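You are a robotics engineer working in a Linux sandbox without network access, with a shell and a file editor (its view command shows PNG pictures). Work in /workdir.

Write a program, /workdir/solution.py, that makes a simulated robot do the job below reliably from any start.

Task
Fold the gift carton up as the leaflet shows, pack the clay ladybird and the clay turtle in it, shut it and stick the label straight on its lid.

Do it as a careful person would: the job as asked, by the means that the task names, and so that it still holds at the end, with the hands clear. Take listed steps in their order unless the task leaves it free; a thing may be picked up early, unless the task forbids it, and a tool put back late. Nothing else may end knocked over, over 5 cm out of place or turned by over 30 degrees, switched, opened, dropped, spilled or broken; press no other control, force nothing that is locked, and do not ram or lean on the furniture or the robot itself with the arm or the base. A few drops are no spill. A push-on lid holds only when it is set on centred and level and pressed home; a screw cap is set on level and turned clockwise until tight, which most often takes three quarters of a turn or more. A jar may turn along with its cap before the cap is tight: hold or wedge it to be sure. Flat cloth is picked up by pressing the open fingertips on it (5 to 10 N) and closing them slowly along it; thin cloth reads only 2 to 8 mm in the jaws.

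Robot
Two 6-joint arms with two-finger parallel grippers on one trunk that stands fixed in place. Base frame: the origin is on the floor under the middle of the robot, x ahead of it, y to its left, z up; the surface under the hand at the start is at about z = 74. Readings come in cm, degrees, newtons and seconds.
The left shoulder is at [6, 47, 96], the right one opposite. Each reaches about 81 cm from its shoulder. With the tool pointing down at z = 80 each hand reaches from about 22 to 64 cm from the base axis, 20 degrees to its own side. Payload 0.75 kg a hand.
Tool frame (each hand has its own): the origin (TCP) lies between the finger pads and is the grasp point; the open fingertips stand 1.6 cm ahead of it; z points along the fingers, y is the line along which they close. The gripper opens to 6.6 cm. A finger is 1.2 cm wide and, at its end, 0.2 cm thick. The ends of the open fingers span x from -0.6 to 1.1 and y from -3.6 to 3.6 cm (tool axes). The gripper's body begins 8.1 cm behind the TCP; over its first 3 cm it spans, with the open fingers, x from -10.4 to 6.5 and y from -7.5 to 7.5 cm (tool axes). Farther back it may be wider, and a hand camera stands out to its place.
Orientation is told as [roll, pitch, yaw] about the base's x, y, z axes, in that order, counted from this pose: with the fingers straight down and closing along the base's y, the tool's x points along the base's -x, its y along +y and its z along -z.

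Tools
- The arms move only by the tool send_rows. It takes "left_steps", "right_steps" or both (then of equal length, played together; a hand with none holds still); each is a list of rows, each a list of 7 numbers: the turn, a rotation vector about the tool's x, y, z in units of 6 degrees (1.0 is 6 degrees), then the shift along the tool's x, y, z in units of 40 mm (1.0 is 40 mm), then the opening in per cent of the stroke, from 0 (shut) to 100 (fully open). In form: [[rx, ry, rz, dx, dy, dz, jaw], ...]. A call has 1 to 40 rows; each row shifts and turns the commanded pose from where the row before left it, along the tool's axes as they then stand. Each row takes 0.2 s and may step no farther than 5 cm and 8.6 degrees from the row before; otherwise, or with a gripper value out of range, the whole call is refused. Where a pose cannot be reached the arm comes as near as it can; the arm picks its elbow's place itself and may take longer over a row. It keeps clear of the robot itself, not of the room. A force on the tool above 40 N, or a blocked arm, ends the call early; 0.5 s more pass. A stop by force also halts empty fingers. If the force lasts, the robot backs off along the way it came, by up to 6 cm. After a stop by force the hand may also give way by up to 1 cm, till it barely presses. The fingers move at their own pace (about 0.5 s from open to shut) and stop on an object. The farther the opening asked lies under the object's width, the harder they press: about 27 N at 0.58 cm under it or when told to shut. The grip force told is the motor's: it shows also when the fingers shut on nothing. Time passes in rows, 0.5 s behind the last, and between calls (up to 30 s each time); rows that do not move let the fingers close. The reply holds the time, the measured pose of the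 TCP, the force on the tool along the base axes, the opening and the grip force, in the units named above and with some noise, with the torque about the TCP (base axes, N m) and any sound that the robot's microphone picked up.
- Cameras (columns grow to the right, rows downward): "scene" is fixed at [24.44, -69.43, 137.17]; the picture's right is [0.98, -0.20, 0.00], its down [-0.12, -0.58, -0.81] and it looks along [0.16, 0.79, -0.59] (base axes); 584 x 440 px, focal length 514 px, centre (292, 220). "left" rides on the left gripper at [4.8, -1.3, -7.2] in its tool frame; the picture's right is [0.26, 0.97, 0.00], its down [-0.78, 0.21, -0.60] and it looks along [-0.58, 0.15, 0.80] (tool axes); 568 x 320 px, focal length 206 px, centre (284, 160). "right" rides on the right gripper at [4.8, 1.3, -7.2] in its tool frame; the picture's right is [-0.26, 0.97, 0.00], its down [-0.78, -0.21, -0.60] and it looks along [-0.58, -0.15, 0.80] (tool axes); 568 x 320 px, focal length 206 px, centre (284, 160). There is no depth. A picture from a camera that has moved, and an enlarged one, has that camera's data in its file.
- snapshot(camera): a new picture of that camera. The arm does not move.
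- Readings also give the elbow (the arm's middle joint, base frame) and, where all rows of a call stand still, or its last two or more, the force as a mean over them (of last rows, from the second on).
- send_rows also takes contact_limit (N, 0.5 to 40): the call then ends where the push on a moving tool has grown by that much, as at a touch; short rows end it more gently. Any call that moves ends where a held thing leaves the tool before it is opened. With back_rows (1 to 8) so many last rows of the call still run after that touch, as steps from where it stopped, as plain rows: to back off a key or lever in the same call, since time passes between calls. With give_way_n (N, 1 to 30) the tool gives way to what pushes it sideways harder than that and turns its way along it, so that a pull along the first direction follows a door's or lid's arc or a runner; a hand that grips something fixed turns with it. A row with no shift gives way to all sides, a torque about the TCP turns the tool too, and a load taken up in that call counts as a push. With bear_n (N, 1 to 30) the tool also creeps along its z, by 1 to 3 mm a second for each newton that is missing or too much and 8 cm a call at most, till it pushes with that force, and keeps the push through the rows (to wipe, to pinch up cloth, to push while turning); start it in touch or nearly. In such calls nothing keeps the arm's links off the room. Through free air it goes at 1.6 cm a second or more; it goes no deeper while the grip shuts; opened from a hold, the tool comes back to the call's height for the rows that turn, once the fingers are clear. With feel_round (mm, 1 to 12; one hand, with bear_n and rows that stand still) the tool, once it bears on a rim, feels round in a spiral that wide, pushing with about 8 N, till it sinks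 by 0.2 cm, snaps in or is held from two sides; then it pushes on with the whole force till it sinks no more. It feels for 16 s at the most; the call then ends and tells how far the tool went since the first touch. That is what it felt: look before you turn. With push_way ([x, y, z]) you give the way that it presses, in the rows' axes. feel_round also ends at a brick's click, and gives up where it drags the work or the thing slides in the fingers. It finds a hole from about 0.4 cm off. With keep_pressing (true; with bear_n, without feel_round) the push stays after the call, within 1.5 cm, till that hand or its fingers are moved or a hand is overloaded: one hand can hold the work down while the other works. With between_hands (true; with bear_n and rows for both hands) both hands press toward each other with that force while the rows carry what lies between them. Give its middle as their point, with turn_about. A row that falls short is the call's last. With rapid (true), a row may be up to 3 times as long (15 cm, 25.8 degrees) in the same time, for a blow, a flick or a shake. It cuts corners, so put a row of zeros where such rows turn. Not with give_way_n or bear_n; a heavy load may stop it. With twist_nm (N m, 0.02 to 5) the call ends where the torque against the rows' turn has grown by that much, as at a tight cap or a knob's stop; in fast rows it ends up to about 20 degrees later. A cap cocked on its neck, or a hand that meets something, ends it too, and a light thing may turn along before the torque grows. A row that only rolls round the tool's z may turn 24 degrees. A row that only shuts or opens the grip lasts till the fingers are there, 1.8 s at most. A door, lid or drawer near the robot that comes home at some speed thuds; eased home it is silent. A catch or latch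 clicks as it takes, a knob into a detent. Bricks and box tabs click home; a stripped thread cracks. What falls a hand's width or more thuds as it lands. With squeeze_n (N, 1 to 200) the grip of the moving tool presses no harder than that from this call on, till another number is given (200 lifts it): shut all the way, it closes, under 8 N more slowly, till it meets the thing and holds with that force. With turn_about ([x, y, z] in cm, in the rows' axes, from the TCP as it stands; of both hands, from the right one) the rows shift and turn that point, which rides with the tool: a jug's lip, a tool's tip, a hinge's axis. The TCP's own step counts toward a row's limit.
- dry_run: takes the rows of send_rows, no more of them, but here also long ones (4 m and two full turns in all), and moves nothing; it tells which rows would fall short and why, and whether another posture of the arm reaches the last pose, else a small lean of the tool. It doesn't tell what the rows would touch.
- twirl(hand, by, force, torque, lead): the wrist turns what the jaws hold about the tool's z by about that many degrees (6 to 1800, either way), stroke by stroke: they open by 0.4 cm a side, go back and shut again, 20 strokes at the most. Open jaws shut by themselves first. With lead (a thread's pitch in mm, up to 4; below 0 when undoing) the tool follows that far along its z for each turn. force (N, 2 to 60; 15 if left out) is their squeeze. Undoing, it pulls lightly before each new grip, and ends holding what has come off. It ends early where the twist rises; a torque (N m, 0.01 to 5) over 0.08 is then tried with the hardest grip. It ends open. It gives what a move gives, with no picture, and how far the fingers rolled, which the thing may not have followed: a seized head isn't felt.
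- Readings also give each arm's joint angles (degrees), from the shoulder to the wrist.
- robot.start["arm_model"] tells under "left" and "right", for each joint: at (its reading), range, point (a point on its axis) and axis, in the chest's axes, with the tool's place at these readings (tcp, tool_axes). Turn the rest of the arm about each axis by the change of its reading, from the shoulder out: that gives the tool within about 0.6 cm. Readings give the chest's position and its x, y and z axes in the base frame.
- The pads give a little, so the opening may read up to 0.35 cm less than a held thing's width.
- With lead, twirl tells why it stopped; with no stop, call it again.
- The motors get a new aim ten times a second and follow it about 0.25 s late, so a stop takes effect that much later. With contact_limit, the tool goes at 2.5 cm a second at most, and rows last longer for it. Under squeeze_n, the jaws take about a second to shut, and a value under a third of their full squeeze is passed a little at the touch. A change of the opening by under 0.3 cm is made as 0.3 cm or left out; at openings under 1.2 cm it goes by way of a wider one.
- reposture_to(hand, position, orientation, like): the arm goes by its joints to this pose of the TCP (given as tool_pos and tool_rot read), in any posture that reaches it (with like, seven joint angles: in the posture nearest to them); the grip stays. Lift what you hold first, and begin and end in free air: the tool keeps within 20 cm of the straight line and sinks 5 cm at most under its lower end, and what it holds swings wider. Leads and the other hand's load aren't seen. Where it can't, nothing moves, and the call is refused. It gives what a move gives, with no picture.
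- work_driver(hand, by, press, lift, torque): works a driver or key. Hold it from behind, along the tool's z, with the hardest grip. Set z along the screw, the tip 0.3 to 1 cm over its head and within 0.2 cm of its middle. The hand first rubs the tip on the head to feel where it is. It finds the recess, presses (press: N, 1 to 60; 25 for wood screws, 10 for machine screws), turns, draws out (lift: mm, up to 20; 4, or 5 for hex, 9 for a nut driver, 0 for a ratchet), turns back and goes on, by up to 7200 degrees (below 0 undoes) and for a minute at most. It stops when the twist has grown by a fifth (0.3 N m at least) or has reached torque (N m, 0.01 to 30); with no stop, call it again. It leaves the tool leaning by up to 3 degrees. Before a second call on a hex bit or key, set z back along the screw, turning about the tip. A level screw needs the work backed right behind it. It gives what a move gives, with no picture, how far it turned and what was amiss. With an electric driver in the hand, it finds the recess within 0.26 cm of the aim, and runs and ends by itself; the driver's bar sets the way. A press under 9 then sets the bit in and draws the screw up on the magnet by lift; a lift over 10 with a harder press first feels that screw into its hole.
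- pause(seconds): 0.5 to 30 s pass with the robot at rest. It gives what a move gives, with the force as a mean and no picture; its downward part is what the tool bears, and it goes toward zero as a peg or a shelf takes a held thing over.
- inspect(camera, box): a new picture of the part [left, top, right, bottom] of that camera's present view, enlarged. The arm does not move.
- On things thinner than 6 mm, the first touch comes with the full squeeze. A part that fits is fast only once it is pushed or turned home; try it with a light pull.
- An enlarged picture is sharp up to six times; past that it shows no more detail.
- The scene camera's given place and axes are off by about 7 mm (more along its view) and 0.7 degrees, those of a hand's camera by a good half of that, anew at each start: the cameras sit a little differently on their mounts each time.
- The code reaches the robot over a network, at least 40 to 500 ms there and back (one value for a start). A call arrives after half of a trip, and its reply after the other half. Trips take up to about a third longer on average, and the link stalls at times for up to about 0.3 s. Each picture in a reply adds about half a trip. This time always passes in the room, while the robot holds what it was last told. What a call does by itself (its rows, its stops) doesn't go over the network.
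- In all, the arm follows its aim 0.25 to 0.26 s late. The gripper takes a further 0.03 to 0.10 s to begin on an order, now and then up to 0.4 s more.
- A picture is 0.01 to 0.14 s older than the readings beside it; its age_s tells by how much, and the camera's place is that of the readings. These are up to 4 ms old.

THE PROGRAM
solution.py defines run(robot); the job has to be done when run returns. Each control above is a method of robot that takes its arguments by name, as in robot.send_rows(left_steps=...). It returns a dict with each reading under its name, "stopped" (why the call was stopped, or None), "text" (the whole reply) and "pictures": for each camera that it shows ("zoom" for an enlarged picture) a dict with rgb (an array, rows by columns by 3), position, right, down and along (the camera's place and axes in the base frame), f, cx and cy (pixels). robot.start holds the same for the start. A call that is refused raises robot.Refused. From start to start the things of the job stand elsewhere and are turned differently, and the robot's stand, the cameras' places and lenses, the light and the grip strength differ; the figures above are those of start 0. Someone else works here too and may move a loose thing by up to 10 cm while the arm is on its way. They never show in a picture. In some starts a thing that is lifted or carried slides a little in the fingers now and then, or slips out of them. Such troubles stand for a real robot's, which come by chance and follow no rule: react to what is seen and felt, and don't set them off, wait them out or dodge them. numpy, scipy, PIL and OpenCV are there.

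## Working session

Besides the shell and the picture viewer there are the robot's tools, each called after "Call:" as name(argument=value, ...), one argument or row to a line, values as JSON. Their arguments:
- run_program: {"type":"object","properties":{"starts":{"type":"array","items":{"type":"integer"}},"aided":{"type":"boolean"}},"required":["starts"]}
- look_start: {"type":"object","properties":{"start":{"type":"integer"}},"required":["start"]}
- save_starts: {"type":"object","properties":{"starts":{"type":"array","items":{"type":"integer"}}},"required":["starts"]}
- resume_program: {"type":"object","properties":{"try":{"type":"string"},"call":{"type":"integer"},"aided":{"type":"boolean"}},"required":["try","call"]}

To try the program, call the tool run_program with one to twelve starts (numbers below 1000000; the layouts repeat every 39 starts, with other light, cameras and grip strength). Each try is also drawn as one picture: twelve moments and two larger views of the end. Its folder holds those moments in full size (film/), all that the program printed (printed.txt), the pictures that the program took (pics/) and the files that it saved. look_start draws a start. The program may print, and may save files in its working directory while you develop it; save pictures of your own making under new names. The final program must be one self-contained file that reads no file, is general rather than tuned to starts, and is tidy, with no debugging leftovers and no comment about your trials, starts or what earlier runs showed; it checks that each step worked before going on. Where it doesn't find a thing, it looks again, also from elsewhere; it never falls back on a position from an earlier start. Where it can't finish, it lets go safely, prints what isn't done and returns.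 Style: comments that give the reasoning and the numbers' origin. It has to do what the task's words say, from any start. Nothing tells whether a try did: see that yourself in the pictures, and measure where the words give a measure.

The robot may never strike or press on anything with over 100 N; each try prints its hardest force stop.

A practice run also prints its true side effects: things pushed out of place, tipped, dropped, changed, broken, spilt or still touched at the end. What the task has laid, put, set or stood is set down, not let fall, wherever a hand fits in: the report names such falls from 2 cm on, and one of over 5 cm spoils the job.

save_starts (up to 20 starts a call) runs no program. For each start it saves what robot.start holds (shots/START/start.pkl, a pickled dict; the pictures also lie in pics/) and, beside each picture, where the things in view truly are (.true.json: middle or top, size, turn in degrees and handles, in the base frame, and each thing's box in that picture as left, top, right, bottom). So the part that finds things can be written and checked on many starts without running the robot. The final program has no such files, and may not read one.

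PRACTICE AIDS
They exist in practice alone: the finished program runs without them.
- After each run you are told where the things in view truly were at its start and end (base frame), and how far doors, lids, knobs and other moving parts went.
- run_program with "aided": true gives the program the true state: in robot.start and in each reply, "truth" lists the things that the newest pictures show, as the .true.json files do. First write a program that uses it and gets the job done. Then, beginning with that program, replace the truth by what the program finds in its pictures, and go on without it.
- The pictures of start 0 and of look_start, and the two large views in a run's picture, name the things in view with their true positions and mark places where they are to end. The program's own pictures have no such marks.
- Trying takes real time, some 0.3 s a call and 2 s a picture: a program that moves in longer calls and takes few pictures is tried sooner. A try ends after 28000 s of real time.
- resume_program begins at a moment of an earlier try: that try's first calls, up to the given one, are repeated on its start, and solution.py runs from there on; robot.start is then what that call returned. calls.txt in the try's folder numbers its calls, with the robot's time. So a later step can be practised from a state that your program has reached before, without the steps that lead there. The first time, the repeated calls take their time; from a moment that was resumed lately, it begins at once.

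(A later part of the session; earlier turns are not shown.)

```bash
cd /workdir/src; cat core.py
```

```text
import re

import cv2
import numpy as np
from scipy import ndimage
from scipy.optimize import least_squares
from scipy.spatial.transform import Rotation

# Lengths are in cm and angles in degrees throughout.
HANDS = ("left", "right")
SIDE = {"left": 1.0, "right": -1.0}
OTHER = {"left": "right", "right": "left"}


class Failed(Exception):
    """A step did not work and there is no safe way to go on with it."""


class Upset(Exception):
    """A move was stopped or a thing left the fingers; the step is worth another try after a fresh look."""


def vec(*numbers):
    return np.array(numbers, float)


def unit(v):
    return v / np.linalg.norm(v)


def cos(angle):
    return np.cos(np.radians(angle))


def sin(angle):
    return np.sin(np.radians(angle))


def atan2(y, x):
    return np.degrees(np.arctan2(y, x))


def acos(value):
    return np.degrees(np.arccos(np.clip(value, -1, 1)))


def rot_x(a):
    return np.array([[1, 0, 0], [0, cos(a), -sin(a)], [0, sin(a), cos(a)]])


def rot_y(a):
    return np.array([[cos(a), 0, sin(a)], [0, 1, 0], [-sin(a), 0, cos(a)]])


def rot_z(a):
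    return np.array([[cos(a), -sin(a), 0], [sin(a), cos(a), 0], [0, 0, 1]])


def rot_vec(v):
    return Rotation.from_rotvec(v, degrees=True).as_matrix()


def turn_of(R):
    return Rotation.from_matrix(R).as_rotvec(degrees=True)


UP = vec(0, 0, 1)

# ---------------------------------------------------------------------------------------------
# The arms
# ---------------------------------------------------------------------------------------------

FINGERS_DOWN = np.diag([-1.0, 1.0, -1.0])
# Link lengths as robot.start["arm_model"] gives them.
UPPER_ARM = vec(5.955, 0, 30.0)
FOREARM = 30.0
WRIST_TO_TCP = 19.97
# The middle of the fingers' 1 cm wide end in the tool frame. All poses below are poses of this point.
TIP = vec(0.3, 0, 1.6)
STROKE = 6.6
ROW_TIME = 0.2
# How far each joint stays behind its command through friction, as its readings show in free air; at shoulder
# and elbow it grows with each cm of the lever that the arm's weight has, and so does their sag.
DEAD_BAND = vec(0.22, 0.15, 0.30, 0.25, 0.27, 0.25)
DEAD_BAND_PER_CM = vec(0, 0.019, 0.009, 0, 0, 0)
SAG_PER_CM = vec(0, 0.030, 0.014, 0, 0, 0)
# The joints' stiffness in N m per radian. The waist and the rolling joints are by far the softest, so a plain
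# command into a thing makes the fingers skid sideways; a push is therefore worked out joint by joint.
STIFFNESS = vec(43, 265, 227, 10, 37, 10)


def aim(heading, lean, roll=0.0):
    """Fingers leaning from straight down towards a heading; at roll 0 the jaws close level."""
    return rot_z(heading) @ rot_y(-lean) @ rot_z(roll) @ FINGERS_DOWN


class Pose:
    """Where the fingertips are, how the tool is turned, how far the jaws are open, and the push (N) they give."""

    def __init__(self, p, R, gap=0.0, push=(0, 0, 0)):
        self.p, self.R, self.gap, self.push = np.array(p, float), R, gap, np.array(push, float)

    def shifted(self, by):
        return Pose(self.p + by, self.R, self.gap)

    def opened(self, gap):
        return Pose(self.p, self.R, gap)

    def towards(self, other, part):
        return Pose(self.p + part * (other.p - self.p), self.R @ rot_vec(part * turn_of(self.R.T @ other.R)),
                    self.gap + part * (other.gap - self.gap), self.push + part * (other.push - self.push))

    def least_rows_to(self, other):
        """A row may go 5 cm and 8.6 degrees."""
        return 1 + int(max(np.linalg.norm(other.p - self.p) / 4.8, np.linalg.norm(turn_of(self.R.T @ other.R)) / 8.4))

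    def rows_to(self, other, speed):
        """Rows for an even pace; a sideways newton winds the command up by about 1 cm and 2 degrees."""
        push = np.linalg.norm((other.push - self.push) * vec(1, 1, 0.25))
        return int(np.ceil(max(np.linalg.norm(other.p - self.p) / (speed * ROW_TIME),
                               (np.linalg.norm(turn_of(self.R.T @ other.R)) + 2.5 * push) / 6.0,
                               abs(other.gap - self.gap) / (2 * speed * ROW_TIME), 1) - 0.05))


class Arm:
    """One arm: its kinematics, the errors of its readings, and the command that it was last given."""

    def __init__(self, name, start):
        self.name = name
        self.shoulder = vec(*start["chest position"]) + vec(*start["arm_model"][name]["point"][1])
        p, R = self.tcp_read(start)
        camera = Camera(start["pictures"][name])
        self.mount = R.T @ (camera.p - p), R.T @ camera.R
        # Joint zeros (6), shift and turn of the camera's mount (6), shift and turn of the shoulder (6).
        self.errors = np.zeros(18)
        self.command = Pose(p, R, STROKE)
        self.joints = self.joints_read(start)
        self.gap = STROKE
        self.push = np.zeros(3)
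        self.sense = np.zeros(6)
        # For each joint: how much of the usual friction and sag it has, and a steady miss; and their covariance.
        self.habits = np.tile(vec(1, 0.7, 0), (6, 1))
        self.doubts = np.tile(np.diag(vec(0.3, 0.7, 0.12) ** 2), (6, 1, 1))
        self.holding = False

    def tcp_read(self, reply):
        turn = Rotation.from_euler("xyz", reply[self.name + "_tool_rot"], degrees=True).as_matrix()
        return vec(*reply[self.name + "_tool_pos"]), turn @ FINGERS_DOWN

    def joints_read(self, reply):
        """Taken from the pose, which is read more finely than the joints are."""
        return self.inverse(*self.tcp_read(reply), reply[self.name + "_joint angles"][5] < 0)

    def forward(self, q):
        upper = rot_z(q[0]) @ rot_y(q[1])
        fore = upper @ rot_y(q[2])
        R = fore @ rot_z(q[3]) @ rot_y(q[4]) @ rot_z(q[5])
        return self.shoulder + upper @ UPPER_ARM + FOREARM * fore[:, 2] + WRIST_TO_TCP * R[:, 2], R

    def wind_up(self, q, push):
        """How far each joint must be commanded past its place for the fingertips to give this push."""
        upper = rot_z(q[0]) @ rot_y(q[1])
        fore = upper @ rot_y(q[2])
        elbow = self.shoulder + upper @ UPPER_ARM
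        wrist = elbow + FOREARM * fore[:, 2]
        p, R = self.forward(q)
        axes = np.array([UP, upper[:, 1], upper[:, 1], fore[:, 2], (fore @ rot_z(q[3]))[:, 1], R[:, 2]])
        levers = (p + R @ TIP - np.array([self.shoulder, self.shoulder, elbow, wrist, wrist, wrist])) / 100
        return np.degrees(np.cross(axes, levers) @ push / STIFFNESS)

    def inverse(self, p, R, cocked):
        """The elbow-up posture. The wrist bends down as at the start, or is cocked up for a hand that lies flat."""
        wrist = p - WRIST_TO_TCP * R[:, 2] - self.shoulder
        far, upper, crank = np.linalg.norm(wrist), np.linalg.norm(UPPER_ARM), atan2(UPPER_ARM[0], UPPER_ARM[2])
        waist = atan2(wrist[1], wrist[0])
        shoulder = acos(wrist[2] / far) - acos((upper ** 2 + far ** 2 - FOREARM ** 2) / (2 * upper * far)) - crank
        elbow = acos((far ** 2 - upper ** 2 - FOREARM ** 2) / (2 * upper * FOREARM)) + crank
        M = (rot_z(waist) @ rot_y(shoulder + elbow)).T @ R
        s = -1 if cocked else 1
        return vec(waist, shoulder, elbow,
                   atan2(s * M[1, 2], s * M[0, 2]), s * acos(M[2, 2]), atan2(s * M[2, 1], -s * M[2, 0]))

    def tcp_true(self, q, errors=None):
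        e = self.errors if errors is None else errors
        p, R = self.forward(q + e[:6])
        tilt = rot_vec(e[15:])
        return self.shoulder + tilt @ (p - self.shoulder) + e[12:15], tilt @ R

    def pose_at(self, q, gap, push=(0, 0, 0)):
        p, R = self.tcp_true(q)
        return Pose(p + R @ TIP, R, gap, push)

    def joints_for(self, pose, cocked=None):
        """The joint readings at which the fingertips truly have this pose; the wrist stays as it is unless told."""
        cocked = self.joints[4] < 0 if cocked is None else cocked
        tilt = rot_vec(self.errors[15:])
        p = self.shoulder + tilt.T @ (pose.p - pose.R @ TIP - self.errors[12:15] - self.shoulder)
        return self.inverse(p, tilt.T @ pose.R, cocked) - self.errors[:6]

    def joints_of_picture(self, camera):
        R = camera.R @ self.mount[1].T
        return self.inverse(camera.p - R @ self.mount[0], R, self.joints[4] < 0)

    def camera_at(self, q, errors=None):
        e = self.errors if errors is None else errors
        p, R = self.tcp_true(q, e)
        return p + R @ (self.mount[0] + e[6:9]), R @ rot_vec(e[9:12]) @ self.mount[1]

    def heading_to(self, p):
        return atan2(p[1] - self.shoulder[1], p[0] - self.shoulder[0])

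    def reaches(self, pose, cocked=None):
        """The joints' ranges, less a margin, and clear of the stretched elbow and the straight wrist."""
        q = self.joints_for(pose, cocked)
        return q[1] < 68 and 25 < q[2] < 172 and abs(q[3]) < 160 and -102 < q[4] < 123 and abs(q[4]) > 8 \
            and abs(q[5]) < 172

    def parked(self, end):
        """Joints with the arm drawn up and the wrist nearly straight, its rolls half way to those of the end."""
        rolls = (self.joints + end) / 2
        return vec(-30 * SIDE[self.name], -10, 115, rolls[3], 14 * np.sign(self.joints[4]), rolls[5])

    @property
    def goal(self):
        return self.pose_at(self.joints, self.gap, self.push)

    def lag_terms(self):
        """For each joint, what friction, sag and a steady miss would each ask to be added to its command."""
        q = self.joints
        fore, hand = FOREARM * sin(q[1] + q[2]), WRIST_TO_TCP * (rot_z(-q[0]) @ self.forward(q)[1])[0, 2]
        levers = vec(0, (rot_y(q[1]) @ UPPER_ARM)[0] + 0.7 * fore + 0.2 * hand, fore + 0.3 * hand, 0, 0, 0)
        return np.c_[(DEAD_BAND + DEAD_BAND_PER_CM * abs(levers)) * self.sense, -SAG_PER_CM * levers, np.ones(6)]

    def learn(self, reply):
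        """After a move in free air: a Kalman step on the habits. A joint's rest scatters by 0.2 degrees."""
        misses = np.clip(self.joints - self.joints_read(reply), -1.5, 1.5)
        for terms, miss, habit, doubt in zip(self.lag_terms(), misses, self.habits, self.doubts):
            gain = doubt @ terms / (terms @ doubt @ terms + 0.2 ** 2)
            habit += gain * miss
            doubt -= 0.8 * np.outer(gain, terms @ doubt)

    def command_for(self, q, gap, push):
        """Takes the next goal. Each joint is led by its dead band in the sense that it moves, and held up."""
        self.sense = np.clip(self.sense + (q - self.joints) / 0.08, -1, 1)
        self.joints, self.gap, self.push = q, gap, push
        return Pose(*self.forward(q + (self.lag_terms() * self.habits).sum(1) + self.wind_up(q, push)), gap)

    def row_to(self, command):
        last, self.command = self.command, command
        row = [*(turn_of(last.R.T @ command.R) / 6), *(last.R.T @ (command.p - last.p) / 4),
               np.clip(100 * command.gap / STROKE, 0, 100)]
        return [float(number) for number in row]

    def stay(self, reply):
        """Gives up the goal and takes the place where the arm is instead."""
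        self.joints, self.sense, self.push = self.joints_read(reply), np.zeros(6), np.zeros(3)


class Hands:
    """Moves both arms in true coordinates and takes pictures whose camera places are corrected."""

    def __init__(self, robot):
        self.robot = robot
        self.reply = robot.start
        self.arms = {name: Arm(name, robot.start) for name in HANDS}
        self.scene_place = None
        self.clicks = 0

    def call(self, control, **arguments):
        reply = getattr(self.robot, control)(**arguments)
        if "left_tool_pos" in reply:
            self.reply = reply
        self.clicks += reply["text"].count("click")
        return reply

    def goal(self, hand):
        return self.arms[hand].goal

    def pose(self, hand):
        arm = self.arms[hand]
        return arm.pose_at(arm.joints_read(self.reply), self.reply[hand + "_finger_gap"])

    def lag(self, hand):
        """How far the fingertips are held off their goal: the arm is soft, so this is our sense of touch."""
        return self.pose(hand).p - self.goal(hand).p

    def play(self, ways, hold=0, **options):
        """Plays lists of (joints, gap, push) for the hands together; a hand with no list keeps its goal."""
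        count = max(len(way) for way in ways.values()) + hold
        ways = {hand: ways.get(hand, [(arm.joints, arm.gap, arm.push)]) for hand, arm in self.arms.items()}
        done, restarts = 0, 0
        while done < count:
            rows, marks = {hand: [] for hand in HANDS}, []
            while done < count and len(marks) < 34:
                commands = {hand: self.arms[hand].command_for(*way[min(done, len(way) - 1)])
                            for hand, way in ways.items()}
                parts = max(self.arms[hand].command.least_rows_to(commands[hand]) for hand in HANDS)
                for left in range(parts, 0, -1):
                    marks.append(done)
                    for hand, arm in self.arms.items():
                        rows[hand].append(arm.row_to(arm.command.towards(commands[hand], 1 / left)))
                done += 1
            reply = self.call("send_rows", left_steps=rows["left"], right_steps=rows["right"], **options)
            stop = reply["stopped"] or ("out of reach" if "out of reach" in reply["text"] else "")
            if not stop:
                continue
            # A stop moves both commands to about where the hands are; a reposture on the spot says exactly where.
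            for hand, arm in self.arms.items():
                held_up = arm.joints_read(reply) + (arm.lag_terms() * arm.habits)[:, 1:].sum(1)
                try:
                    self.reposture(hand, held_up)
                except self.robot.Refused:
                    arm.command = Pose(*arm.forward(held_up), arm.gap)
            # Card that slides between the closing jaws, as it should in a pinch, is also told as lost.
            lost = re.search(r"row (\d+) \((left|right) hand\): the held thing left", reply["text"])
            if lost and not self.arms[lost[2]].holding and restarts < 4:
                done, restarts = marks[min(int(lost[1]), len(marks)) - 1], restarts + 1
                continue
            for arm in self.arms.values():
                arm.stay(reply)
            raise Upset(stop)

    def move(self, paths, speed=8.0, **options):
        """Straight lines through the poses {hand: pose or list}; the hands pass their n-th poses together."""
        paths = {hand: path if isinstance(path, list) else [path] for hand, path in paths.items()}
        here = {hand: self.goal(hand) for hand in paths}
        ways = {hand: [] for hand in paths}
        for index in range(max(len(path) for path in paths.values())):
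            there = {hand: path[min(index, len(path) - 1)] for hand, path in paths.items()}
            count = max(here[hand].rows_to(there[hand], speed) for hand in paths)
            for hand in paths:
                between = [here[hand].towards(there[hand], (k + 1) / count) for k in range(count)]
                ways[hand] += [(self.arms[hand].joints_for(pose), pose.gap, pose.push) for pose in between]
            here = there
        self.play(ways, **options)

    def jaws(self, hand, gap, squeeze=200):
        """Opens or shuts one hand on the spot; returns the opening that it came to."""
        arm = self.arms[hand]
        arm.gap = arm.command.gap = gap
        self.call("send_rows", squeeze_n=squeeze, **{hand + "_steps": [arm.row_to(arm.command)] * 2})
        return self.reply[hand + "_finger_gap"]

    def turn_joints(self, ends, gaps, speed=20.0, **options):
        count = 1.0
        for hand, end in ends.items():
            arm = self.arms[hand]
            marks = [arm.forward(arm.joints + part * (end - arm.joints)) for part in np.linspace(0, 1, 13)]
            for (p, R), (next_p, next_R) in zip(marks, marks[1:]):
                count = max(count, 12 * np.linalg.norm(next_p - p) / (speed * ROW_TIME),
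                            12 * np.linalg.norm(turn_of(R.T @ next_R)) / 6.2)
        parts = np.linspace(0, 1, int(np.ceil(count)) + 1)[1:]
        ways = {}
        for hand, end in ends.items():
            q, gap = self.arms[hand].joints, self.arms[hand].gap
            ways[hand] = [(q + part * (end - q), gap + part * (gaps[hand] - gap), np.zeros(3)) for part in parts]
        self.play(ways, **options)

    def swing(self, poses, speed=20.0, cocked=(), **options):
        """Through free air by the joints, so that a wrist never turns the short way into its end stop."""
        ends = {hand: self.arms[hand].joints_for(pose, hand in cocked) for hand, pose in poses.items()}
        gaps = {hand: pose.gap for hand, pose in poses.items()}
        # Rows cannot take a wrist through its straight posture; that is done high up, by a short reposture.
        flips = {hand: self.arms[hand].parked(end) for hand, end in ends.items()
                 if end[4] * self.arms[hand].joints[4] < 0}
        if flips:
            self.turn_joints(flips, gaps, speed)
        for hand, q in flips.items():
            self.arms[hand].joints = q * vec(1, 1, 1, 1, -1, 1)
            self.reposture(hand, self.arms[hand].joints)
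        self.turn_joints(ends, gaps, speed, **options)
        for hand in poses:
            self.arms[hand].learn(self.reply)

    def reposture(self, hand, q):
        arm = self.arms[hand]
        p, R = arm.forward(q)
        mirror = -SIDE[hand]  # the left arm reads its waist and rolls the other way round
        like = [mirror * q[0], q[1], 0.0, q[2], mirror * q[3], q[4], mirror * q[5]]
        self.call("reposture_to", hand=hand, position=p.tolist(), like=[float(angle) for angle in like],
                  orientation=Rotation.from_matrix(R @ FINGERS_DOWN).as_euler("xyz", degrees=True).tolist())
        arm.command = Pose(p, R, arm.gap)

    def settle(self, *hands, within=0.2):
        """In free air: learns from what the joints still miss, till the fingertips are on their goal."""
        for _ in range(2):
            off = [hand for hand in hands if np.linalg.norm(self.lag(hand)) > within]
            for hand in off:
                self.arms[hand].learn(self.reply)
            if off:
                self.move({hand: self.goal(hand) for hand in off})

    def look(self, name, box=None):
        if box is None:
            camera = Camera(self.call("snapshot", camera=name)["pictures"][name])
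        else:
            camera = Camera(self.call("inspect", camera=name, box=[int(b) for b in box])["pictures"]["zoom"])
        if name in self.arms:
            camera.joints = self.arms[name].joints_of_picture(camera)
            camera.p, camera.R = self.arms[name].camera_at(camera.joints)
        elif self.scene_place is not None:
            camera.p, camera.R = self.scene_place
        return camera
```

```bash
cd /workdir/src; cat carton.py; cat g.py; cat dbg.py
```

```text
# ---------------------------------------------------------------------------------------------
# The carton as stiff panels on creases
# ---------------------------------------------------------------------------------------------

class Panel:
    """A panel of the flat blank: the panel that carries it, its crease and its outline."""

    def __init__(self, parent, out, crease, corners):
        self.parent = parent
        self.out = vec(*out, 0)
        self.axis = np.cross(self.out, UP)
        self.pivot = crease * self.out + CARD / 2 * UP
        corners = np.array(corners, float)
        if cv2.contourArea(corners.astype(np.float32), oriented=True) < 0:
            corners = corners[::-1]
        self.corners = np.c_[corners, np.full(len(corners), CARD / 2)]


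def make_panels():
    def about_x(half):
        return half + [(x, -y) for x, y in half[::-1] if y]

    def about_y(half):
        return half + [(-x, y) for x, y in half[::-1]]

    ear = [(5.1, 8.0), (5.17, 12.05), (5.6, 12.48), (8.95, 12.48), (10.42, 10.05), (10.55, 8.0)]
    wing = [(10.95, 7.2), (11.2, 8.2), (11.55, 9.0), (12.05, 9.7), (12.85, 10.55), (15.0, 12.22), (17.9, 12.22),
            (19.7, 7.2)]
    panels = {
        "floor": Panel(None, (1, 0), 0, about_x([(-4.9, 8.3), (4.9, 8.3)])),
        "front": Panel("floor", (-1, 0), 4.9,
                       about_x([(-4.9, 8.1), (-10.7, 8.1), (-10.7, 1.08), (-9.96, 0.75), (-9.65, 0)])),
        "back": Panel("floor", (1, 0), 4.9, about_x([(4.9, 8.1), (10.8, 8.1)])),
        "lid": Panel("back", (1, 0), 10.8, about_x([(10.8, 7.3), (20.3, 7.3)])),
        "tuck": Panel("lid", (1, 0), 20.3,
                      about_x([(20.3, 6.8), (23.5, 6.8), (24.2, 6.65), (24.93, 6.15), (25.43, 5.4), (25.6, 4.7)]))}
    for side, s in SIDE.items():
        for name, parent, crease, corners in (
                ("front ear", "front", 8.0, [(-x, y) for x, y in ear]),
                ("back ear", "back", 8.0, ear),
                ("wing", "lid", 7.2, wing),
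                ("outer", "floor", 8.3, about_y([(5.0, 8.3), (5.0, 14.2)])),
                ("rim", side + " outer", 14.2, about_y([(4.58, 14.2), (4.56, 14.87)])),
                ("inner", side + " rim", 14.87, about_y([(4.56, 14.87), (4.25, 20.62), (1.05, 20.62), (0.8, 20.95)]))):
            panels[side + " " + name] = Panel(parent, (0, s), crease, [(x, s * y) for x, y in corners])
    return panels


PANELS = make_panels()


class Carton:
    """Where the carton stands and how far each crease is folded."""

    def __init__(self, frame, angles=None):
        self.frame = frame
        self.angles = {**dict.fromkeys(PANELS, 0.0), **(angles or {})}

    def folded(self, angles):
        return Carton(self.frame, {**self.angles, **angles})

    def place(self, name):
        """(R, t) that take a point of the flat blank to where its panel now holds it, in the carton's frame."""
        panel = PANELS[name]
        if panel.parent is None:
            return np.eye(3), np.zeros(3)
        R, t = self.place(panel.parent)
        fold = rot_vec(panel.axis * self.angles[name])
        return R @ fold, t + R @ (panel.pivot - fold @ panel.pivot)

    def spot(self, name, x, y, off=0.0):
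        """A point of a panel, so far off its middle plane towards the carton's inside."""
        R, t = self.place(name)
        return R @ vec(x, y, CARD / 2 + off) + t
def grip(K,hand,wall,gap=0,out=0,psi=36,cam=1,push=(0,0,0),r=4.3):
    s=SIDE[hand]; d=PANELS[wall].out; u=K.place(wall)[0]@d
    b=cos(psi)*vec(0,s,0)+sin(psi)*u
    return tag(K.frame.pose(K.spot(wall,d[0]*(4.9+r),s*6.5)+out*b,tool(b,cam=cam*u),gap,push),K)
def ear(H,K,hand,wall):
    s=SIDE[hand]; d=PANELS[wall].out[0]; name='%s %s ear'%(hand,wall); F=K.frame; R=aim(-90*s,58,0)
    def at(a,gap,r=2.9,off=-.5,out=0):
        k=K.folded({name:a}); return tag(finger(F,k.spot(name,d*7.2,s*(8+r),off)+out*vec(0,s*.8,.8),aim(-90*s,58,d*s*np.interp(a,(30,90),(25,0))),gap,(-d,0,0)),k)
    H.swing({hand:at(0,0,off=-2.3,out=5).shifted(3*UP)},cocked=[hand]); H.move({hand:at(0,0,off=-2.3,out=3)}); H.settle(hand); H.look(hand)
    H.move({hand:[at(0,0,off=-2.3),at(30,0),at(55,1,3.4,0)]},speed=5); DBG.state('e55',hand); H.move({hand:[at(70,3,3.3,0),at(90,5.5,3.1,-.2)]},speed=5); DBG.state('e90',hand)
    H.move({hand:[at(110,5.5,off=-.2),at(130,5,off=-.2)]},speed=4); DBG.state('e130',hand)
    def pinch(gap,y=5.6,a=160): return tag(finger(F,K.spot(wall,d*7.2,s*y,-.15),R,gap,(d,0,0)),K.folded({name:a}))
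    H.move({hand:[pinch(2.8,5.8,135),pinch(.9)]},speed=3,hold=2); H.look(hand); DBG.state('pinched',hand); H.call('pause',seconds=4)
    H.move({hand:[at(130,5,off=-.2),at(100,5.5,off=-.4),at(95,5.5,off=-.4,out=5)]},speed=6); DBG.state('eout',hand)
    return K.folded({name:95})
def hold(H,K,hand,y,x=0):
    s=SIDE[hand]; F=K.frame; A=H.arms[hand]
    for lean in range(25,55,3):
        R=rot_y(-8)@aim(-90*s,lean,-90*s)
        if A.joints_for(F.pose((x,y,.4),R),False)[2]>70: break
    H.swing({hand:F.pose(vec(x,y,.4)-R[:,2]*4+6*UP,R)})
    H.move({hand:[F.pose((x,y,1.5),R),F.pose((x,y,.4),R),F.pose((x,y,.4),R,0,(0,0,-22))]},speed=6); DBG.state('hold%d'%lean,hand)
def let_go(H,hand):
    g=H.goal(hand); H.move({hand:[g.shifted(0*UP),g.shifted(4*UP-2*g.R[:,2]),g.shifted(4*UP-10*g.R[:,2])]})
def by_ear(K,hand,gap=0,out=0,push=0):
    s=SIDE[hand]; R=K.place('back')[0]; b=R@vec(cos(37),0,sin(37))
    return tag(K.frame.pose(K.spot(hand+' back ear',7.6,s*10.9)+out*UP,tool(b,cam=(-1,0,0)),gap,(0,0,-push)),K)
def close_side(H,K,h):
    s=SIDE[h]; o=OTHER[h]; F=K.frame; O,T,I=(h+' '+n for n in('outer','rim','inner')); first=K.angles[o+' outer']<45
    def flap(a,phi): rim=min(max(phi-10,phi/2),82); return K.folded({O:a,T:rim,I:phi-rim})
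    def under(a,phi,lean,r,off):
        k=flap(a,phi); return tag(finger(F,k.spot(I,-2,s*r,off),rot_y(-12-a/9)@aim(-90*s,lean,90*s),4,(0,s,0)),k)
    H.swing({h:under(0,0,52,22.5,6),o:by_ear(K,o,3,6)}); H.settle(o)
    H.move({o:by_ear(K,o,3)},speed=5); H.jaws(o,0); DBG.state('held',o)
    K=K.folded({o+' back ear':92}); tipped=Carton(Frame(F.x,F.y,F.yaw,16),K.angles).folded({'back':70 if first else 90})
    H.move({o:by_ear(tipped,o),h:under(0,0,52,22.5,.5)},speed=4); H.look(h); DBG.state('tilted')
    H.move({h:tag(under(0,0,52,19,.5),tipped)},speed=4); K=K.folded({'back':91})
    H.move({h:under(10,10,52,18.8,-1),o:[by_ear(K,o),by_ear(K,o,push=12)]},speed=4); DBG.state('down')
    H.move({h:[under(30,15,50,18.6,-.3),under(60,15,45,18.4,-.2),under(85,15,40,18.4,-.2)]},speed=5); DBG.state('raised',h)
    H.move({h:[under(60,0,45,18.4,-.2),under(40,0,48,18.8,-.5),under(40,0,48,23,-.5),under(45,0,45,25,0)]}); DBG.state('free',h)
    def steep(lean): return rot_y(-13)@aim(-90*s,lean,-90*s)
    def at(a,phi,r,gap,lean,off=-.25):
        k=flap(a,phi); return tag(finger(F,k.spot(I,-.8,s*r,off),steep(lean),gap,(0,-s,0)),k)
    def pinch(gap,z,lean,phi): return tag(finger(F,(-.5,s*8.55,z),steep(lean),gap,(0,s,0)),flap(90,phi))
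    H.swing({h:at(47,0,23,0,18,-2)}); mark(H,'up')
    H.move({h:[at(47,0,20,0,18,-2.5),at(50,10,19.3,0,18,-1.2),at(70,14,19,0,18,-.5),at(92,20,19,0,18),at(92,45,19,2,18),at(90,70,19,5,15),at(90,90,19.2,6.3,12)]},speed=5); DBG.state('over',h)
    H.move({h:[at(90,110,19.2,5.8,10),at(90,130,19.2,5,8),pinch(3.2,2,4,155),pinch(2.4,1.1,2,166),pinch(1.5,1.2,5,174)]},speed=4); DBG.state('near',h); mark(H,'near')
    for f in (200,6,3,1.5):
        H.jaws(h,0,f); DBG.state('sq%d %.1f'%(f,H.reply[h+'_finger_force']),h)
        if f==3: H.move({h:F.pose(F.local(H.goal(h).p)-.5*UP,steep(0))},speed=2); DBG.state('drag',h)
    H.jaws(h,3); DBG.state('opened',h)
    H.move({h:H.goal(h).shifted(-8*H.goal(h).R[:,2])}); DBG.state('out',h); K=K.folded({O:90,T:90,I:90,'front':90,'back':90,h+' back ear':90,h+' front ear':90})
    def P(z,push=0): return tag(F.pose((-1.5,s*7.8,z),rot_y(-13)@aim(-90*s,0,180),0,(0,0,-push)),K)
    H.swing({h:P(8.5)}); H.move({h:[P(6.4),P(6.3,20)]},speed=3,hold=2); DBG.state('pressed',h); H.move({h:[P(6.4),P(9)]})
    H.move({o:[by_ear(K,o),by_ear(K,o,3),by_ear(K,o,3,6)],h:P(9).shifted((0,s*6,5))}); DBG.state('done')
    return K

import pickle, os, time, copy
class Dbg:
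    def __init__(s): s.n=0; s.truth={}; s.f=None; s.extra={}; s.hide=[]
    def open(s):
        if s.f is None: s.f=open('log.txt','w'); s.pk=open('log.pkl','wb')
    def log(s,*a):
        s.open(); print(s.n,*[np.round(x,2).tolist() if isinstance(x,(np.ndarray,float,np.floating)) else x for x in a],file=s.f,flush=True)
    def note(s,hands,kind,r):
        s.open(); s.hands=hands
        s.now={t['name'].replace('gift carton ',''):t for t in r.get('truth',[])}; s.truth.update(s.now)
        d={k:v for k,v in r.items() if k not in('pictures','text')}; d.update(kind=kind,n=s.n,arms={h:dict(a.__dict__,command=(a.command.p,a.command.R)) for h,a in hands.arms.items()},scene_place=hands.scene_place,extra=s.extra)
        pickle.dump(d,s.pk); s.pk.flush()
        if kind not in('snapshot','inspect','start'):
            e=[l for l in r['text'].split('\n') if not l.startswith(('left_','right_','clock','chest','left joints','right joints','stops so far'))]
            if e: s.log('!!',e)
        for c in r.get('pictures',{}).values():
            if kind!='start':
                os.makedirs('my',exist_ok=True); cv2.imwrite('my/%03d.png'%s.n,c['rgb'][:,:,::-1]); pickle.dump({k:v for k,v in c.items() if k!='rgb'},open('my/%03d.pkl'%s.n,'wb'))
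    def calibrated(s,hands,frame,views,pictures):
        s.extra['frame']=(frame.x,frame.y,frame.yaw); s.frame=frame
        s.log('frame',vec(frame.x,frame.y,frame.yaw),s.truth.get('gift carton',{}).get('centre'))
        for h in HANDS:
            a=hands.arms[h]; e=a.errors
            s.log(h,e,[(len(ed[0]),round(float(np.median(abs(edge_misses(c,a.camera_at(c.joints),frame,ed)))),2)) for hh,c,ed in views if hh==h],(pictures[h][0].project(FINGER_CORNERS,(a.mount[0]+e[6:9],rot_vec(e[9:12])@a.mount[1]))-finger_corners(pictures[h],a)).ravel())
    def state(s,tag,*hs):
        H=s.hands
        f=lambda v,k=2:' '.join('%.*f'%(k,x) for x in v)
        s.log(tag,*['%s[%s] lag[%s] F[%s] g%.2f'%(h[0],f(s.frame.local(H.pose(h).p)),f(H.lag(h)),f(H.reply[h+'_ft_force'],0),H.reply[h+'_finger_gap']) for h in hs or HANDS],'|',s.angles())
    def angles(s):
        ab=lambda k:''.join(w[0] for w in k.split()) if ' ' in k else k
        c=s.now.get('gift carton')
        return ' '.join('%s=%.0f'%(ab(k),t['now']) for k,t in sorted(s.now.items()) if 'now' in t and abs(t['now'])>.5 and ab(k) not in s.hide)+(' C%.1f,%.1f,%.1f y%.0f t%.0f'%(*s.frame.local(vec(*c['centre'])),c['yaw']+90-s.frame.yaw,c['tilt']) if c else '')
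    def zoom(s,local,half):
        c=s.scene; P=s.frame.point(local); u,v=c.project(P,s.hands.scene_place); k=half*c.f/np.linalg.norm(P-c.p)
        H,W=440,584; a=min(k*W/H,W/2); k=min(k,H/2); u=np.clip(u,a,W-a); v=np.clip(v,k,H-k)
        return s.hands.look('scene',[u-a,v-k,u+a,v+k])
DBG=Dbg()
_call=Hands.call
def _logged(self,control,**kw):
    r=_call(self,control,**kw); DBG.n+=1; DBG.note(self,control,r); return r
Hands.call=_logged
def readlog(d):
    f=open(d+'/log.pkl','rb'); L=[]
    while True:
        try: L.append(pickle.load(f))
        except EOFError: return L
def begin(robot):
    h=Hands(robot); DBG.scene=Camera(robot.start['pictures']['scene']); DBG.extra['scene']={k:(v if k!='rgb' else v[:1,:1]) for k,v in robot.start['pictures']['scene'].items()}; DBG.note(h,'start',robot.start); return h
def resume(robot,run,n):
    d=[d for d in readlog('/workdir/runs/'+run) if d['n']==n][0]
    h=Hands.__new__(Hands); h.robot=robot; h.reply=robot.start; h.scene_place=d['scene_place']; h.arms={}; h.clicks=0
    for k,v in d['arms'].items(): h.arms[k]=Arm.__new__(Arm); a=h.arms[k]; a.push=np.zeros(3); a.habits=np.tile(vec(1,1 if k=='left' else .5,0),(6,1)); a.doubts=np.tile(np.diag(vec(.2,.4,.1)**2),(6,1,1)); a.holding=False; a.__dict__.update(v); a.command=Pose(*a.command[:2],a.gap)
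    DBG.n=n; DBG.extra=d['extra']; DBG.scene=Camera(d['extra']['scene']); DBG.frame=Frame(*d['extra']['frame']); DBG.note(h,'start',robot.start)
    return h,DBG.frame
def mark(hands,tag):
    hands.call('pause',seconds=.5); DBG.log('MARK',tag)
def true_frame():
    t=DBG.truth; c=t['gift carton']
    ys=[atan2(v['axis'][1],v['axis'][0]) for k,v in DBG.now.items() if k in('front wall','back wall','lid','left outer wall','right outer wall')]
    return Frame(c['centre'][0],c['centre'][1],np.mean([(y+45)%90-45 for y in ys]+[c['yaw']+90]))
def finger(F,p,R,gap,side,push=(0,0,0)):
    y=R[:,1]*np.sign(R[:,1]@vec(*side)); return F.pose(vec(*p)-y*gap/2,R,gap,push)
def tag(pose,k): pose.k=k; return pose
def tool(back,jaw=None,cam=None):
    z=-unit(vec(*back))
    if jaw is not None: y=unit(vec(*jaw)-z*(z@vec(*jaw))); return np.stack([np.cross(y,z),y,z],1)
    x=unit(vec(*cam)-z*(z@vec(*cam))); return np.stack([x,np.cross(z,x),z],1)
NAMES={'front':'front wall','back':'back wall','lid':'lid','tuck':'tuck flap'}
for _s in HANDS: NAMES.update({_s+' front ear':_s+' front ear',_s+' back ear':_s+' back ear',_s+' wing':_s+' lid wing',_s+' outer':_s+' outer wall',_s+' rim':_s+' wall top',_s+' inner':_s+' inner wall'})
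def true_carton(H=None):
    if H:
        for c in ('scene','left','right'): H.look(c)
    F=DBG.frame=true_frame(); DBG.extra['frame']=(F.x,F.y,F.yaw)
    A=DBG.extra.setdefault('angles',{}); A.update({n:DBG.truth[t]['now'] for n,t in NAMES.items() if t in DBG.truth})
    return Carton(F,A)
def assume(k): pass
```

```bash
cd /workdir/src; cat see.py
```

```text
# ---------------------------------------------------------------------------------------------
# Pictures
# ---------------------------------------------------------------------------------------------

class Camera:
    """A picture with the place of the camera that took it."""

    def __init__(self, picture):
        self.rgb = np.asarray(picture["rgb"], np.float32)
        self.p = vec(*picture["position"])
        u, _, v = np.linalg.svd(np.stack([picture["right"], picture["down"], picture["along"]], 1))
        self.R = u @ v
        self.f = float(picture["f"])
        self.centre = vec(picture["cx"], picture["cy"]) - 0.5
        self.joints = None

    def project(self, points, place=None):
        p, R = place or (self.p, self.R)
        local = (points - p) @ R
        return self.centre + self.f * local[..., :2] / np.maximum(local[..., 2:], 1e-3)

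    def rays(self, pixels):
        pixels = np.asarray(pixels, float)
        return np.concatenate([(pixels - self.centre) / self.f, np.ones(pixels.shape[:-1] + (1,))], -1) @ self.R.T

    def on_level(self, pixels, z):
        rays = self.rays(pixels)
        return self.p + rays * (z - self.p[2]) / rays[..., 2:]

    def colours(self, pixels):
        """Colours at a two-dimensional array of pixels; black outside the picture."""
        pixels = np.clip(pixels, -10, 5000).astype(np.float32)
        return cv2.remap(self.rgb, pixels[..., 0], pixels[..., 1], cv2.INTER_LINEAR)


def is_pink(colours):
    r, g, b = np.moveaxis(colours, -1, 0)
    return (r > 1.17 * g) & (r < 2.1 * g) & (b > 0.88 * g) & (r > 1.05 * b) & (r > 40)


def is_blue(colours):
    r, g, b = np.moveaxis(colours, -1, 0)
    return (b > 1.15 * r) & (g > 1.03 * r) & (b > 35)


# ---------------------------------------------------------------------------------------------
# The flat blank, which is also the target that the arms are calibrated on
# ---------------------------------------------------------------------------------------------

BOARD = 74.6
CARD = 0.3
HALF_OUTLINE = [
    (-9.65, 0), (-9.96, 0.75), (-10.7, 1.08), (-10.7, 8.1), (-10.5, 8.15), (-10.4, 10.05), (-8.95, 12.48),
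    (-5.6, 12.48), (-5.17, 12.05), (-5.0, 12.05), (-5.0, 14.35), (-4.58, 14.4), (-4.25, 20.62), (-1.05, 20.62),
    (-0.8, 20.95), (0.8, 20.95), (1.05, 20.62), (4.25, 20.62), (4.58, 14.4), (5.0, 14.35), (5.0, 12.05),
    (5.17, 12.05), (5.6, 12.48), (8.95, 12.48), (10.45, 10.05), (10.6, 8.2), (10.85, 8.1), (10.95, 7.3),
    (11.2, 8.2), (11.55, 9.0), (12.05, 9.7), (12.85, 10.55), (14.15, 11.6), (15.0, 12.22), (17.9, 12.22),
    (19.65, 7.35), (20.3, 7.35), (20.4, 6.8), (23.5, 6.8), (24.2, 6.65), (24.93, 6.15), (25.43, 5.4), (25.6, 4.7)]
OUTLINE = np.array(HALF_OUTLINE + [(x, -y) for x, y in HALF_OUTLINE[:0:-1]])


class Frame:
    """The carton's place: origin on the board under the middle of its floor, x towards the lid, y to the left."""

    def __init__(self, x, y, yaw, tilt=0.0, lift=0.0):
        """In a hand, the carton may be lifted, and tilted about its back crease so that its front rises."""
        self.x, self.y, self.yaw, self.tilt, self.lift = x, y, yaw, tilt, lift
        self.R = rot_z(yaw) @ rot_y(tilt)
        self.origin = vec(x, y, BOARD + lift) + (rot_z(yaw) - self.R) @ vec(4.9, 0, CARD / 2)

    @property
    def numbers(self):
        return vec(self.x, self.y, self.yaw, self.tilt, self.lift)

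    def point(self, local):
        return np.asarray(local, float) @ self.R.T + self.origin

    def local(self, point):
        return (point - self.origin) @ self.R

    def pose(self, local, R, gap=0.0, push=(0, 0, 0)):
        return Pose(self.point(local), self.R @ R, gap, self.R @ push)


def outline_marks():
    """Points every 3.5 mm along the straight parts of the blank's upper edge, with their outward normals."""
    points, normals = [], []
    for a, b in zip(OUTLINE, np.roll(OUTLINE, -1, 0)):
        length = np.linalg.norm(b - a)
        if length > 0.75:
            along = (b - a) / length
            for s in np.linspace(0.3, length - 0.3, int(length / 0.35)):
                points.append([*(a + s * along), CARD])
                normals.append([-along[1], along[0], 0])
    return np.array(points), np.array(normals)


MARKS, MARK_NORMALS = outline_marks()


def find_blank(cameras):
    """Matches the blank's shape, pink with blue around it, on a plan view made from the pictures."""
    cell = 0.5
    xs, ys = np.arange(-5, 85, cell), np.arange(-60, 60, cell)
    grid = np.stack([*np.meshgrid(xs, ys), np.full((len(ys), len(xs)), BOARD + CARD)], -1)
    seen = [camera.colours(camera.project(grid)) for camera in cameras]
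    plan = np.clip(sum(1.0 * is_pink(colours) - 1.0 * is_blue(colours) for colours in seen), -1, 1)
    best = 0.0, None
    for yaw in range(-20, 21, 2):
        shape = np.zeros((121, 121), np.uint8)
        cv2.fillPoly(shape, [np.round(OUTLINE @ rot_z(yaw)[:2, :2].T / cell + 60).astype(np.int32)], 1)
        template = 2.0 * shape - cv2.dilate(shape, np.ones((13, 13), np.uint8))
        scores = cv2.matchTemplate(plan.astype(np.float32), template.astype(np.float32), cv2.TM_CCORR)
        row, column = np.unravel_index(scores.argmax(), scores.shape)
        score = scores.max() / np.abs(template).sum()
        if score > best[0]:
            best = score, Frame(xs[column + 60], ys[row + 60], yaw)
    return best[1] if best[0] > 0.25 else None


def blank_edges(camera, place, frame, reach):
    """Seeks the step from pink to blue within so many pixels of each mark: (which marks, where, normals)."""
    points, normals = frame.point(MARKS), MARK_NORMALS @ frame.R.T
    pixels = camera.project(points, place)
    across = (camera.project(points + 0.05 * np.cross(normals, UP), place) - pixels)[:, ::-1] * vec(1, -1)
    across /= np.linalg.norm(across, axis=1, keepdims=True) + 1e-9
    across *= np.sign((across * (camera.project(points + 0.05 * normals, place) - pixels)).sum(1))[:, None]
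    steps = np.arange(-reach - 5, reach + 5.1, 0.5)
    colours = camera.colours(pixels[:, None] + steps[None, :, None] * across[:, None])
    fall = -ndimage.gaussian_filter1d(colours[..., 0] - 0.5 * colours[..., 2], 1.5, axis=1, order=1)
    pink, blue = is_pink(colours), is_blue(colours)
    fits = np.roll(pink, 5, 1) & np.roll(pink, 8, 1) & ~np.roll(pink, -8, 1)
    fits &= np.roll(blue, -6, 1) | np.roll(blue, -10, 1)
    fits[:, :10] = fits[:, -10:] = False
    scores = np.where(fits, fall, 0) * np.exp(-0.5 * (steps / reach) ** 2)
    found = np.flatnonzero(scores.max(1) > 1.5)
    peak = scores.argmax(1)[found]
    before, at, after = (fall[found, peak + k] for k in (-1, 0, 1))
    offset = steps[peak] + 0.5 * np.clip(0.5 * (before - after) / (before - 2 * at + after - 1e-9), -1, 1)
    return found, pixels[found] + offset[:, None] * across[found], across[found]


def edge_misses(camera, place, frame, edges):
    found, pixels, across = edges
    return ((camera.project(frame.point(MARKS[found]), place) - pixels) * across).sum(1)


def locate_camera(camera, frame):
    """The camera's place as the blank's outline shows it, and the edges; None where the outline does not fit."""
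    starts = [(camera.p, camera.R)]
    seeming = find_blank([camera])
    if seeming is not None:
        starts.append((frame.point(seeming.local(camera.p)), frame.R @ seeming.R.T @ camera.R))
    best = 60, None
    for p, R in starts:
        def place(x):
            return p + x[:3], rot_vec(x[3:]) @ R

        x = np.zeros(6)
        for reach in (30, 20, 12, 6, 3, 3):
            edges = blank_edges(camera, place(x), frame, reach)
            stiffness = vec(1, 1, 1, 0.4, 0.4, 0.4) * reach / 10
            x = least_squares(lambda x: np.r_[edge_misses(camera, place(x), frame, edges), x * stiffness], x,
                              loss="cauchy", f_scale=reach / 6, max_nfev=20).x
        close = abs(edge_misses(camera, place(x), frame, edges)) < 0.8
        if close.sum() > best[0] and close.mean() > 0.7:
            best = close.sum(), (place(x), edges)
    return best[1]


# The corners of the open fingertips that stand highest in a hand camera's picture, in the tool frame.
FINGER_CORNERS = np.array([[0.78, -3.38, 1.6], [0.78, 3.38, 1.6]])


def finger_corners(cameras, arm):
    """The fingers are what stays dark in all of a hand's pictures; returns the pixels of their corners."""
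    bright = np.percentile([camera.rgb[..., 0] for camera in cameras], 85, axis=0).astype(np.float32)
    corners = []
    for guess, inward in zip(cameras[0].project(FINGER_CORNERS, arm.mount), (1, -1)):
        left, top = np.round(guess).astype(int) - 40
        patch = cv2.resize(bright[top:top + 80, left:left + 80], None, fx=4, fy=4, interpolation=cv2.INTER_CUBIC)
        dark = patch < 0.5 * (np.percentile(patch, 2) + np.percentile(patch, 70))
        labels, count = ndimage.label(dark)
        rows, columns = np.nonzero(labels == 1 + np.argmax(ndimage.sum(dark, labels, range(1, count + 1))))
        k = np.argmin(rows - 0.4 * inward * columns)
        corners.append(vec(left, top) + (vec(columns[k], rows[k]) - 1.5) / 4)
    return np.array(corners)


# The spread to be expected of Arm.errors, from the robot's description.
ERROR_SPREAD = np.repeat([1.5, 2.5, 0.4, 0.4, 0.2, 0.4], 3)


def fit_arms(hands, frame, views, corners=None):
    """Fits both arms' errors and the blank's place to all (hand, camera, edges) at once; returns the place."""
    def misses(x):
        errors = dict(zip(HANDS, x[3:].reshape(2, 18)))
        # Neighbouring marks share their errors, so each counts for much less than its 0.3 pixel of noise.
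        parts = [edge_misses(camera, hands.arms[hand].camera_at(camera.joints, errors[hand]), Frame(*x[:3]), edges)
                 for hand, camera, edges in views]
        parts = [0.5 * np.sign(part) * np.sqrt(np.log1p(part ** 2) + 0.05 * part ** 2) for part in parts]
        for hand, e in errors.items():
            parts.append(e / ERROR_SPREAD)
            if corners:
                p, R = hands.arms[hand].mount
                camera = next(view[1] for view in views if view[0] == hand)
                miss = camera.project(FINGER_CORNERS, (p + e[6:9], rot_vec(e[9:12]) @ R)) - corners[hand]
                parts.append(2.0 * miss.ravel())
        return np.concatenate(parts)

    x = least_squares(misses, np.r_[frame.x, frame.y, frame.yaw, *(hands.arms[hand].errors for hand in HANDS)],
                      max_nfev=25).x
    for hand, errors in zip(HANDS, x[3:].reshape(2, 18)):
        hands.arms[hand].errors = errors
    return Frame(*x[:3])


def rest_pose(hand):
    """High up beside the robot, clear of the other hand's work and of the scene camera's view."""
    return Pose(vec(30, 32 * SIDE[hand], 100), aim(-30 * SIDE[hand], 10), STROKE)


# Views of the blank for the left hand (mirrored for the right): fingertips' place, heading against the arm's
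# own, lean and roll. They differ in every joint, so that each joint's zero shows.
SURVEY = [((0, 6, 13), 0, 15, 0), ((8, 13, 12), 0, 35, -80), ((7, 3, 11), -25, 30, -130),
          ((2, 17, 10), -50, 30, -20), ((1, 4, 11), 35, 35, 60), ((6, 14, 14), 0, 0, -60)]


def calibrate(hands):
    """Finds the blank, and from pictures of it how far the arms and cameras are from what they read."""
    frame = find_blank([Camera(picture) for picture in hands.robot.start["pictures"].values()])
    if frame is None:
        hands.swing({hand: Pose(vec(30, 14 * SIDE[hand], 102), aim(0, -15), STROKE) for hand in HANDS})
        frame = find_blank([hands.look(name) for name in ("left", "right", "scene")])
    if frame is None:
        raise Failed("the flat carton was not found")
    views, pictures = [], {hand: [] for hand in HANDS}
    for index in range(len(SURVEY)):
        poses = {}
        for hand in HANDS:
            # The right hand takes the views in the opposite order: one hand is out while the other is in.
            (x, y, z), heading, lean, roll = SURVEY[index if hand == "left" else -1 - index]
            p = frame.point((x, y * SIDE[hand], z))
            poses[hand] = Pose(p, aim(hands.arms[hand].heading_to(p) + heading * SIDE[hand], lean, roll * SIDE[hand]),
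                               STROKE)
            while not hands.arms[hand].reaches(poses[hand]) and abs(poses[hand].p[1]) < 40:
                poses[hand] = poses[hand].shifted(vec(0, SIDE[hand], 0))
        hands.swing(poses, hold=2)
        for hand in HANDS:
            camera = hands.look(hand)
            pictures[hand].append(camera)
            located = locate_camera(camera, frame)
            if located:
                views.append((hand, camera, located[1]))
        if index in (0, 2) and views:
            frame = fit_arms(hands, frame, views)
    if any(sum(view[0] == hand for view in views) < 3 for hand in HANDS):
        raise Failed("the hands' cameras did not see the flat carton well enough")
    frame = fit_arms(hands, frame, views, {hand: finger_corners(pictures[hand], hands.arms[hand]) for hand in HANDS})
    DBG.calibrated(hands, frame, views, pictures)
    return frame
```

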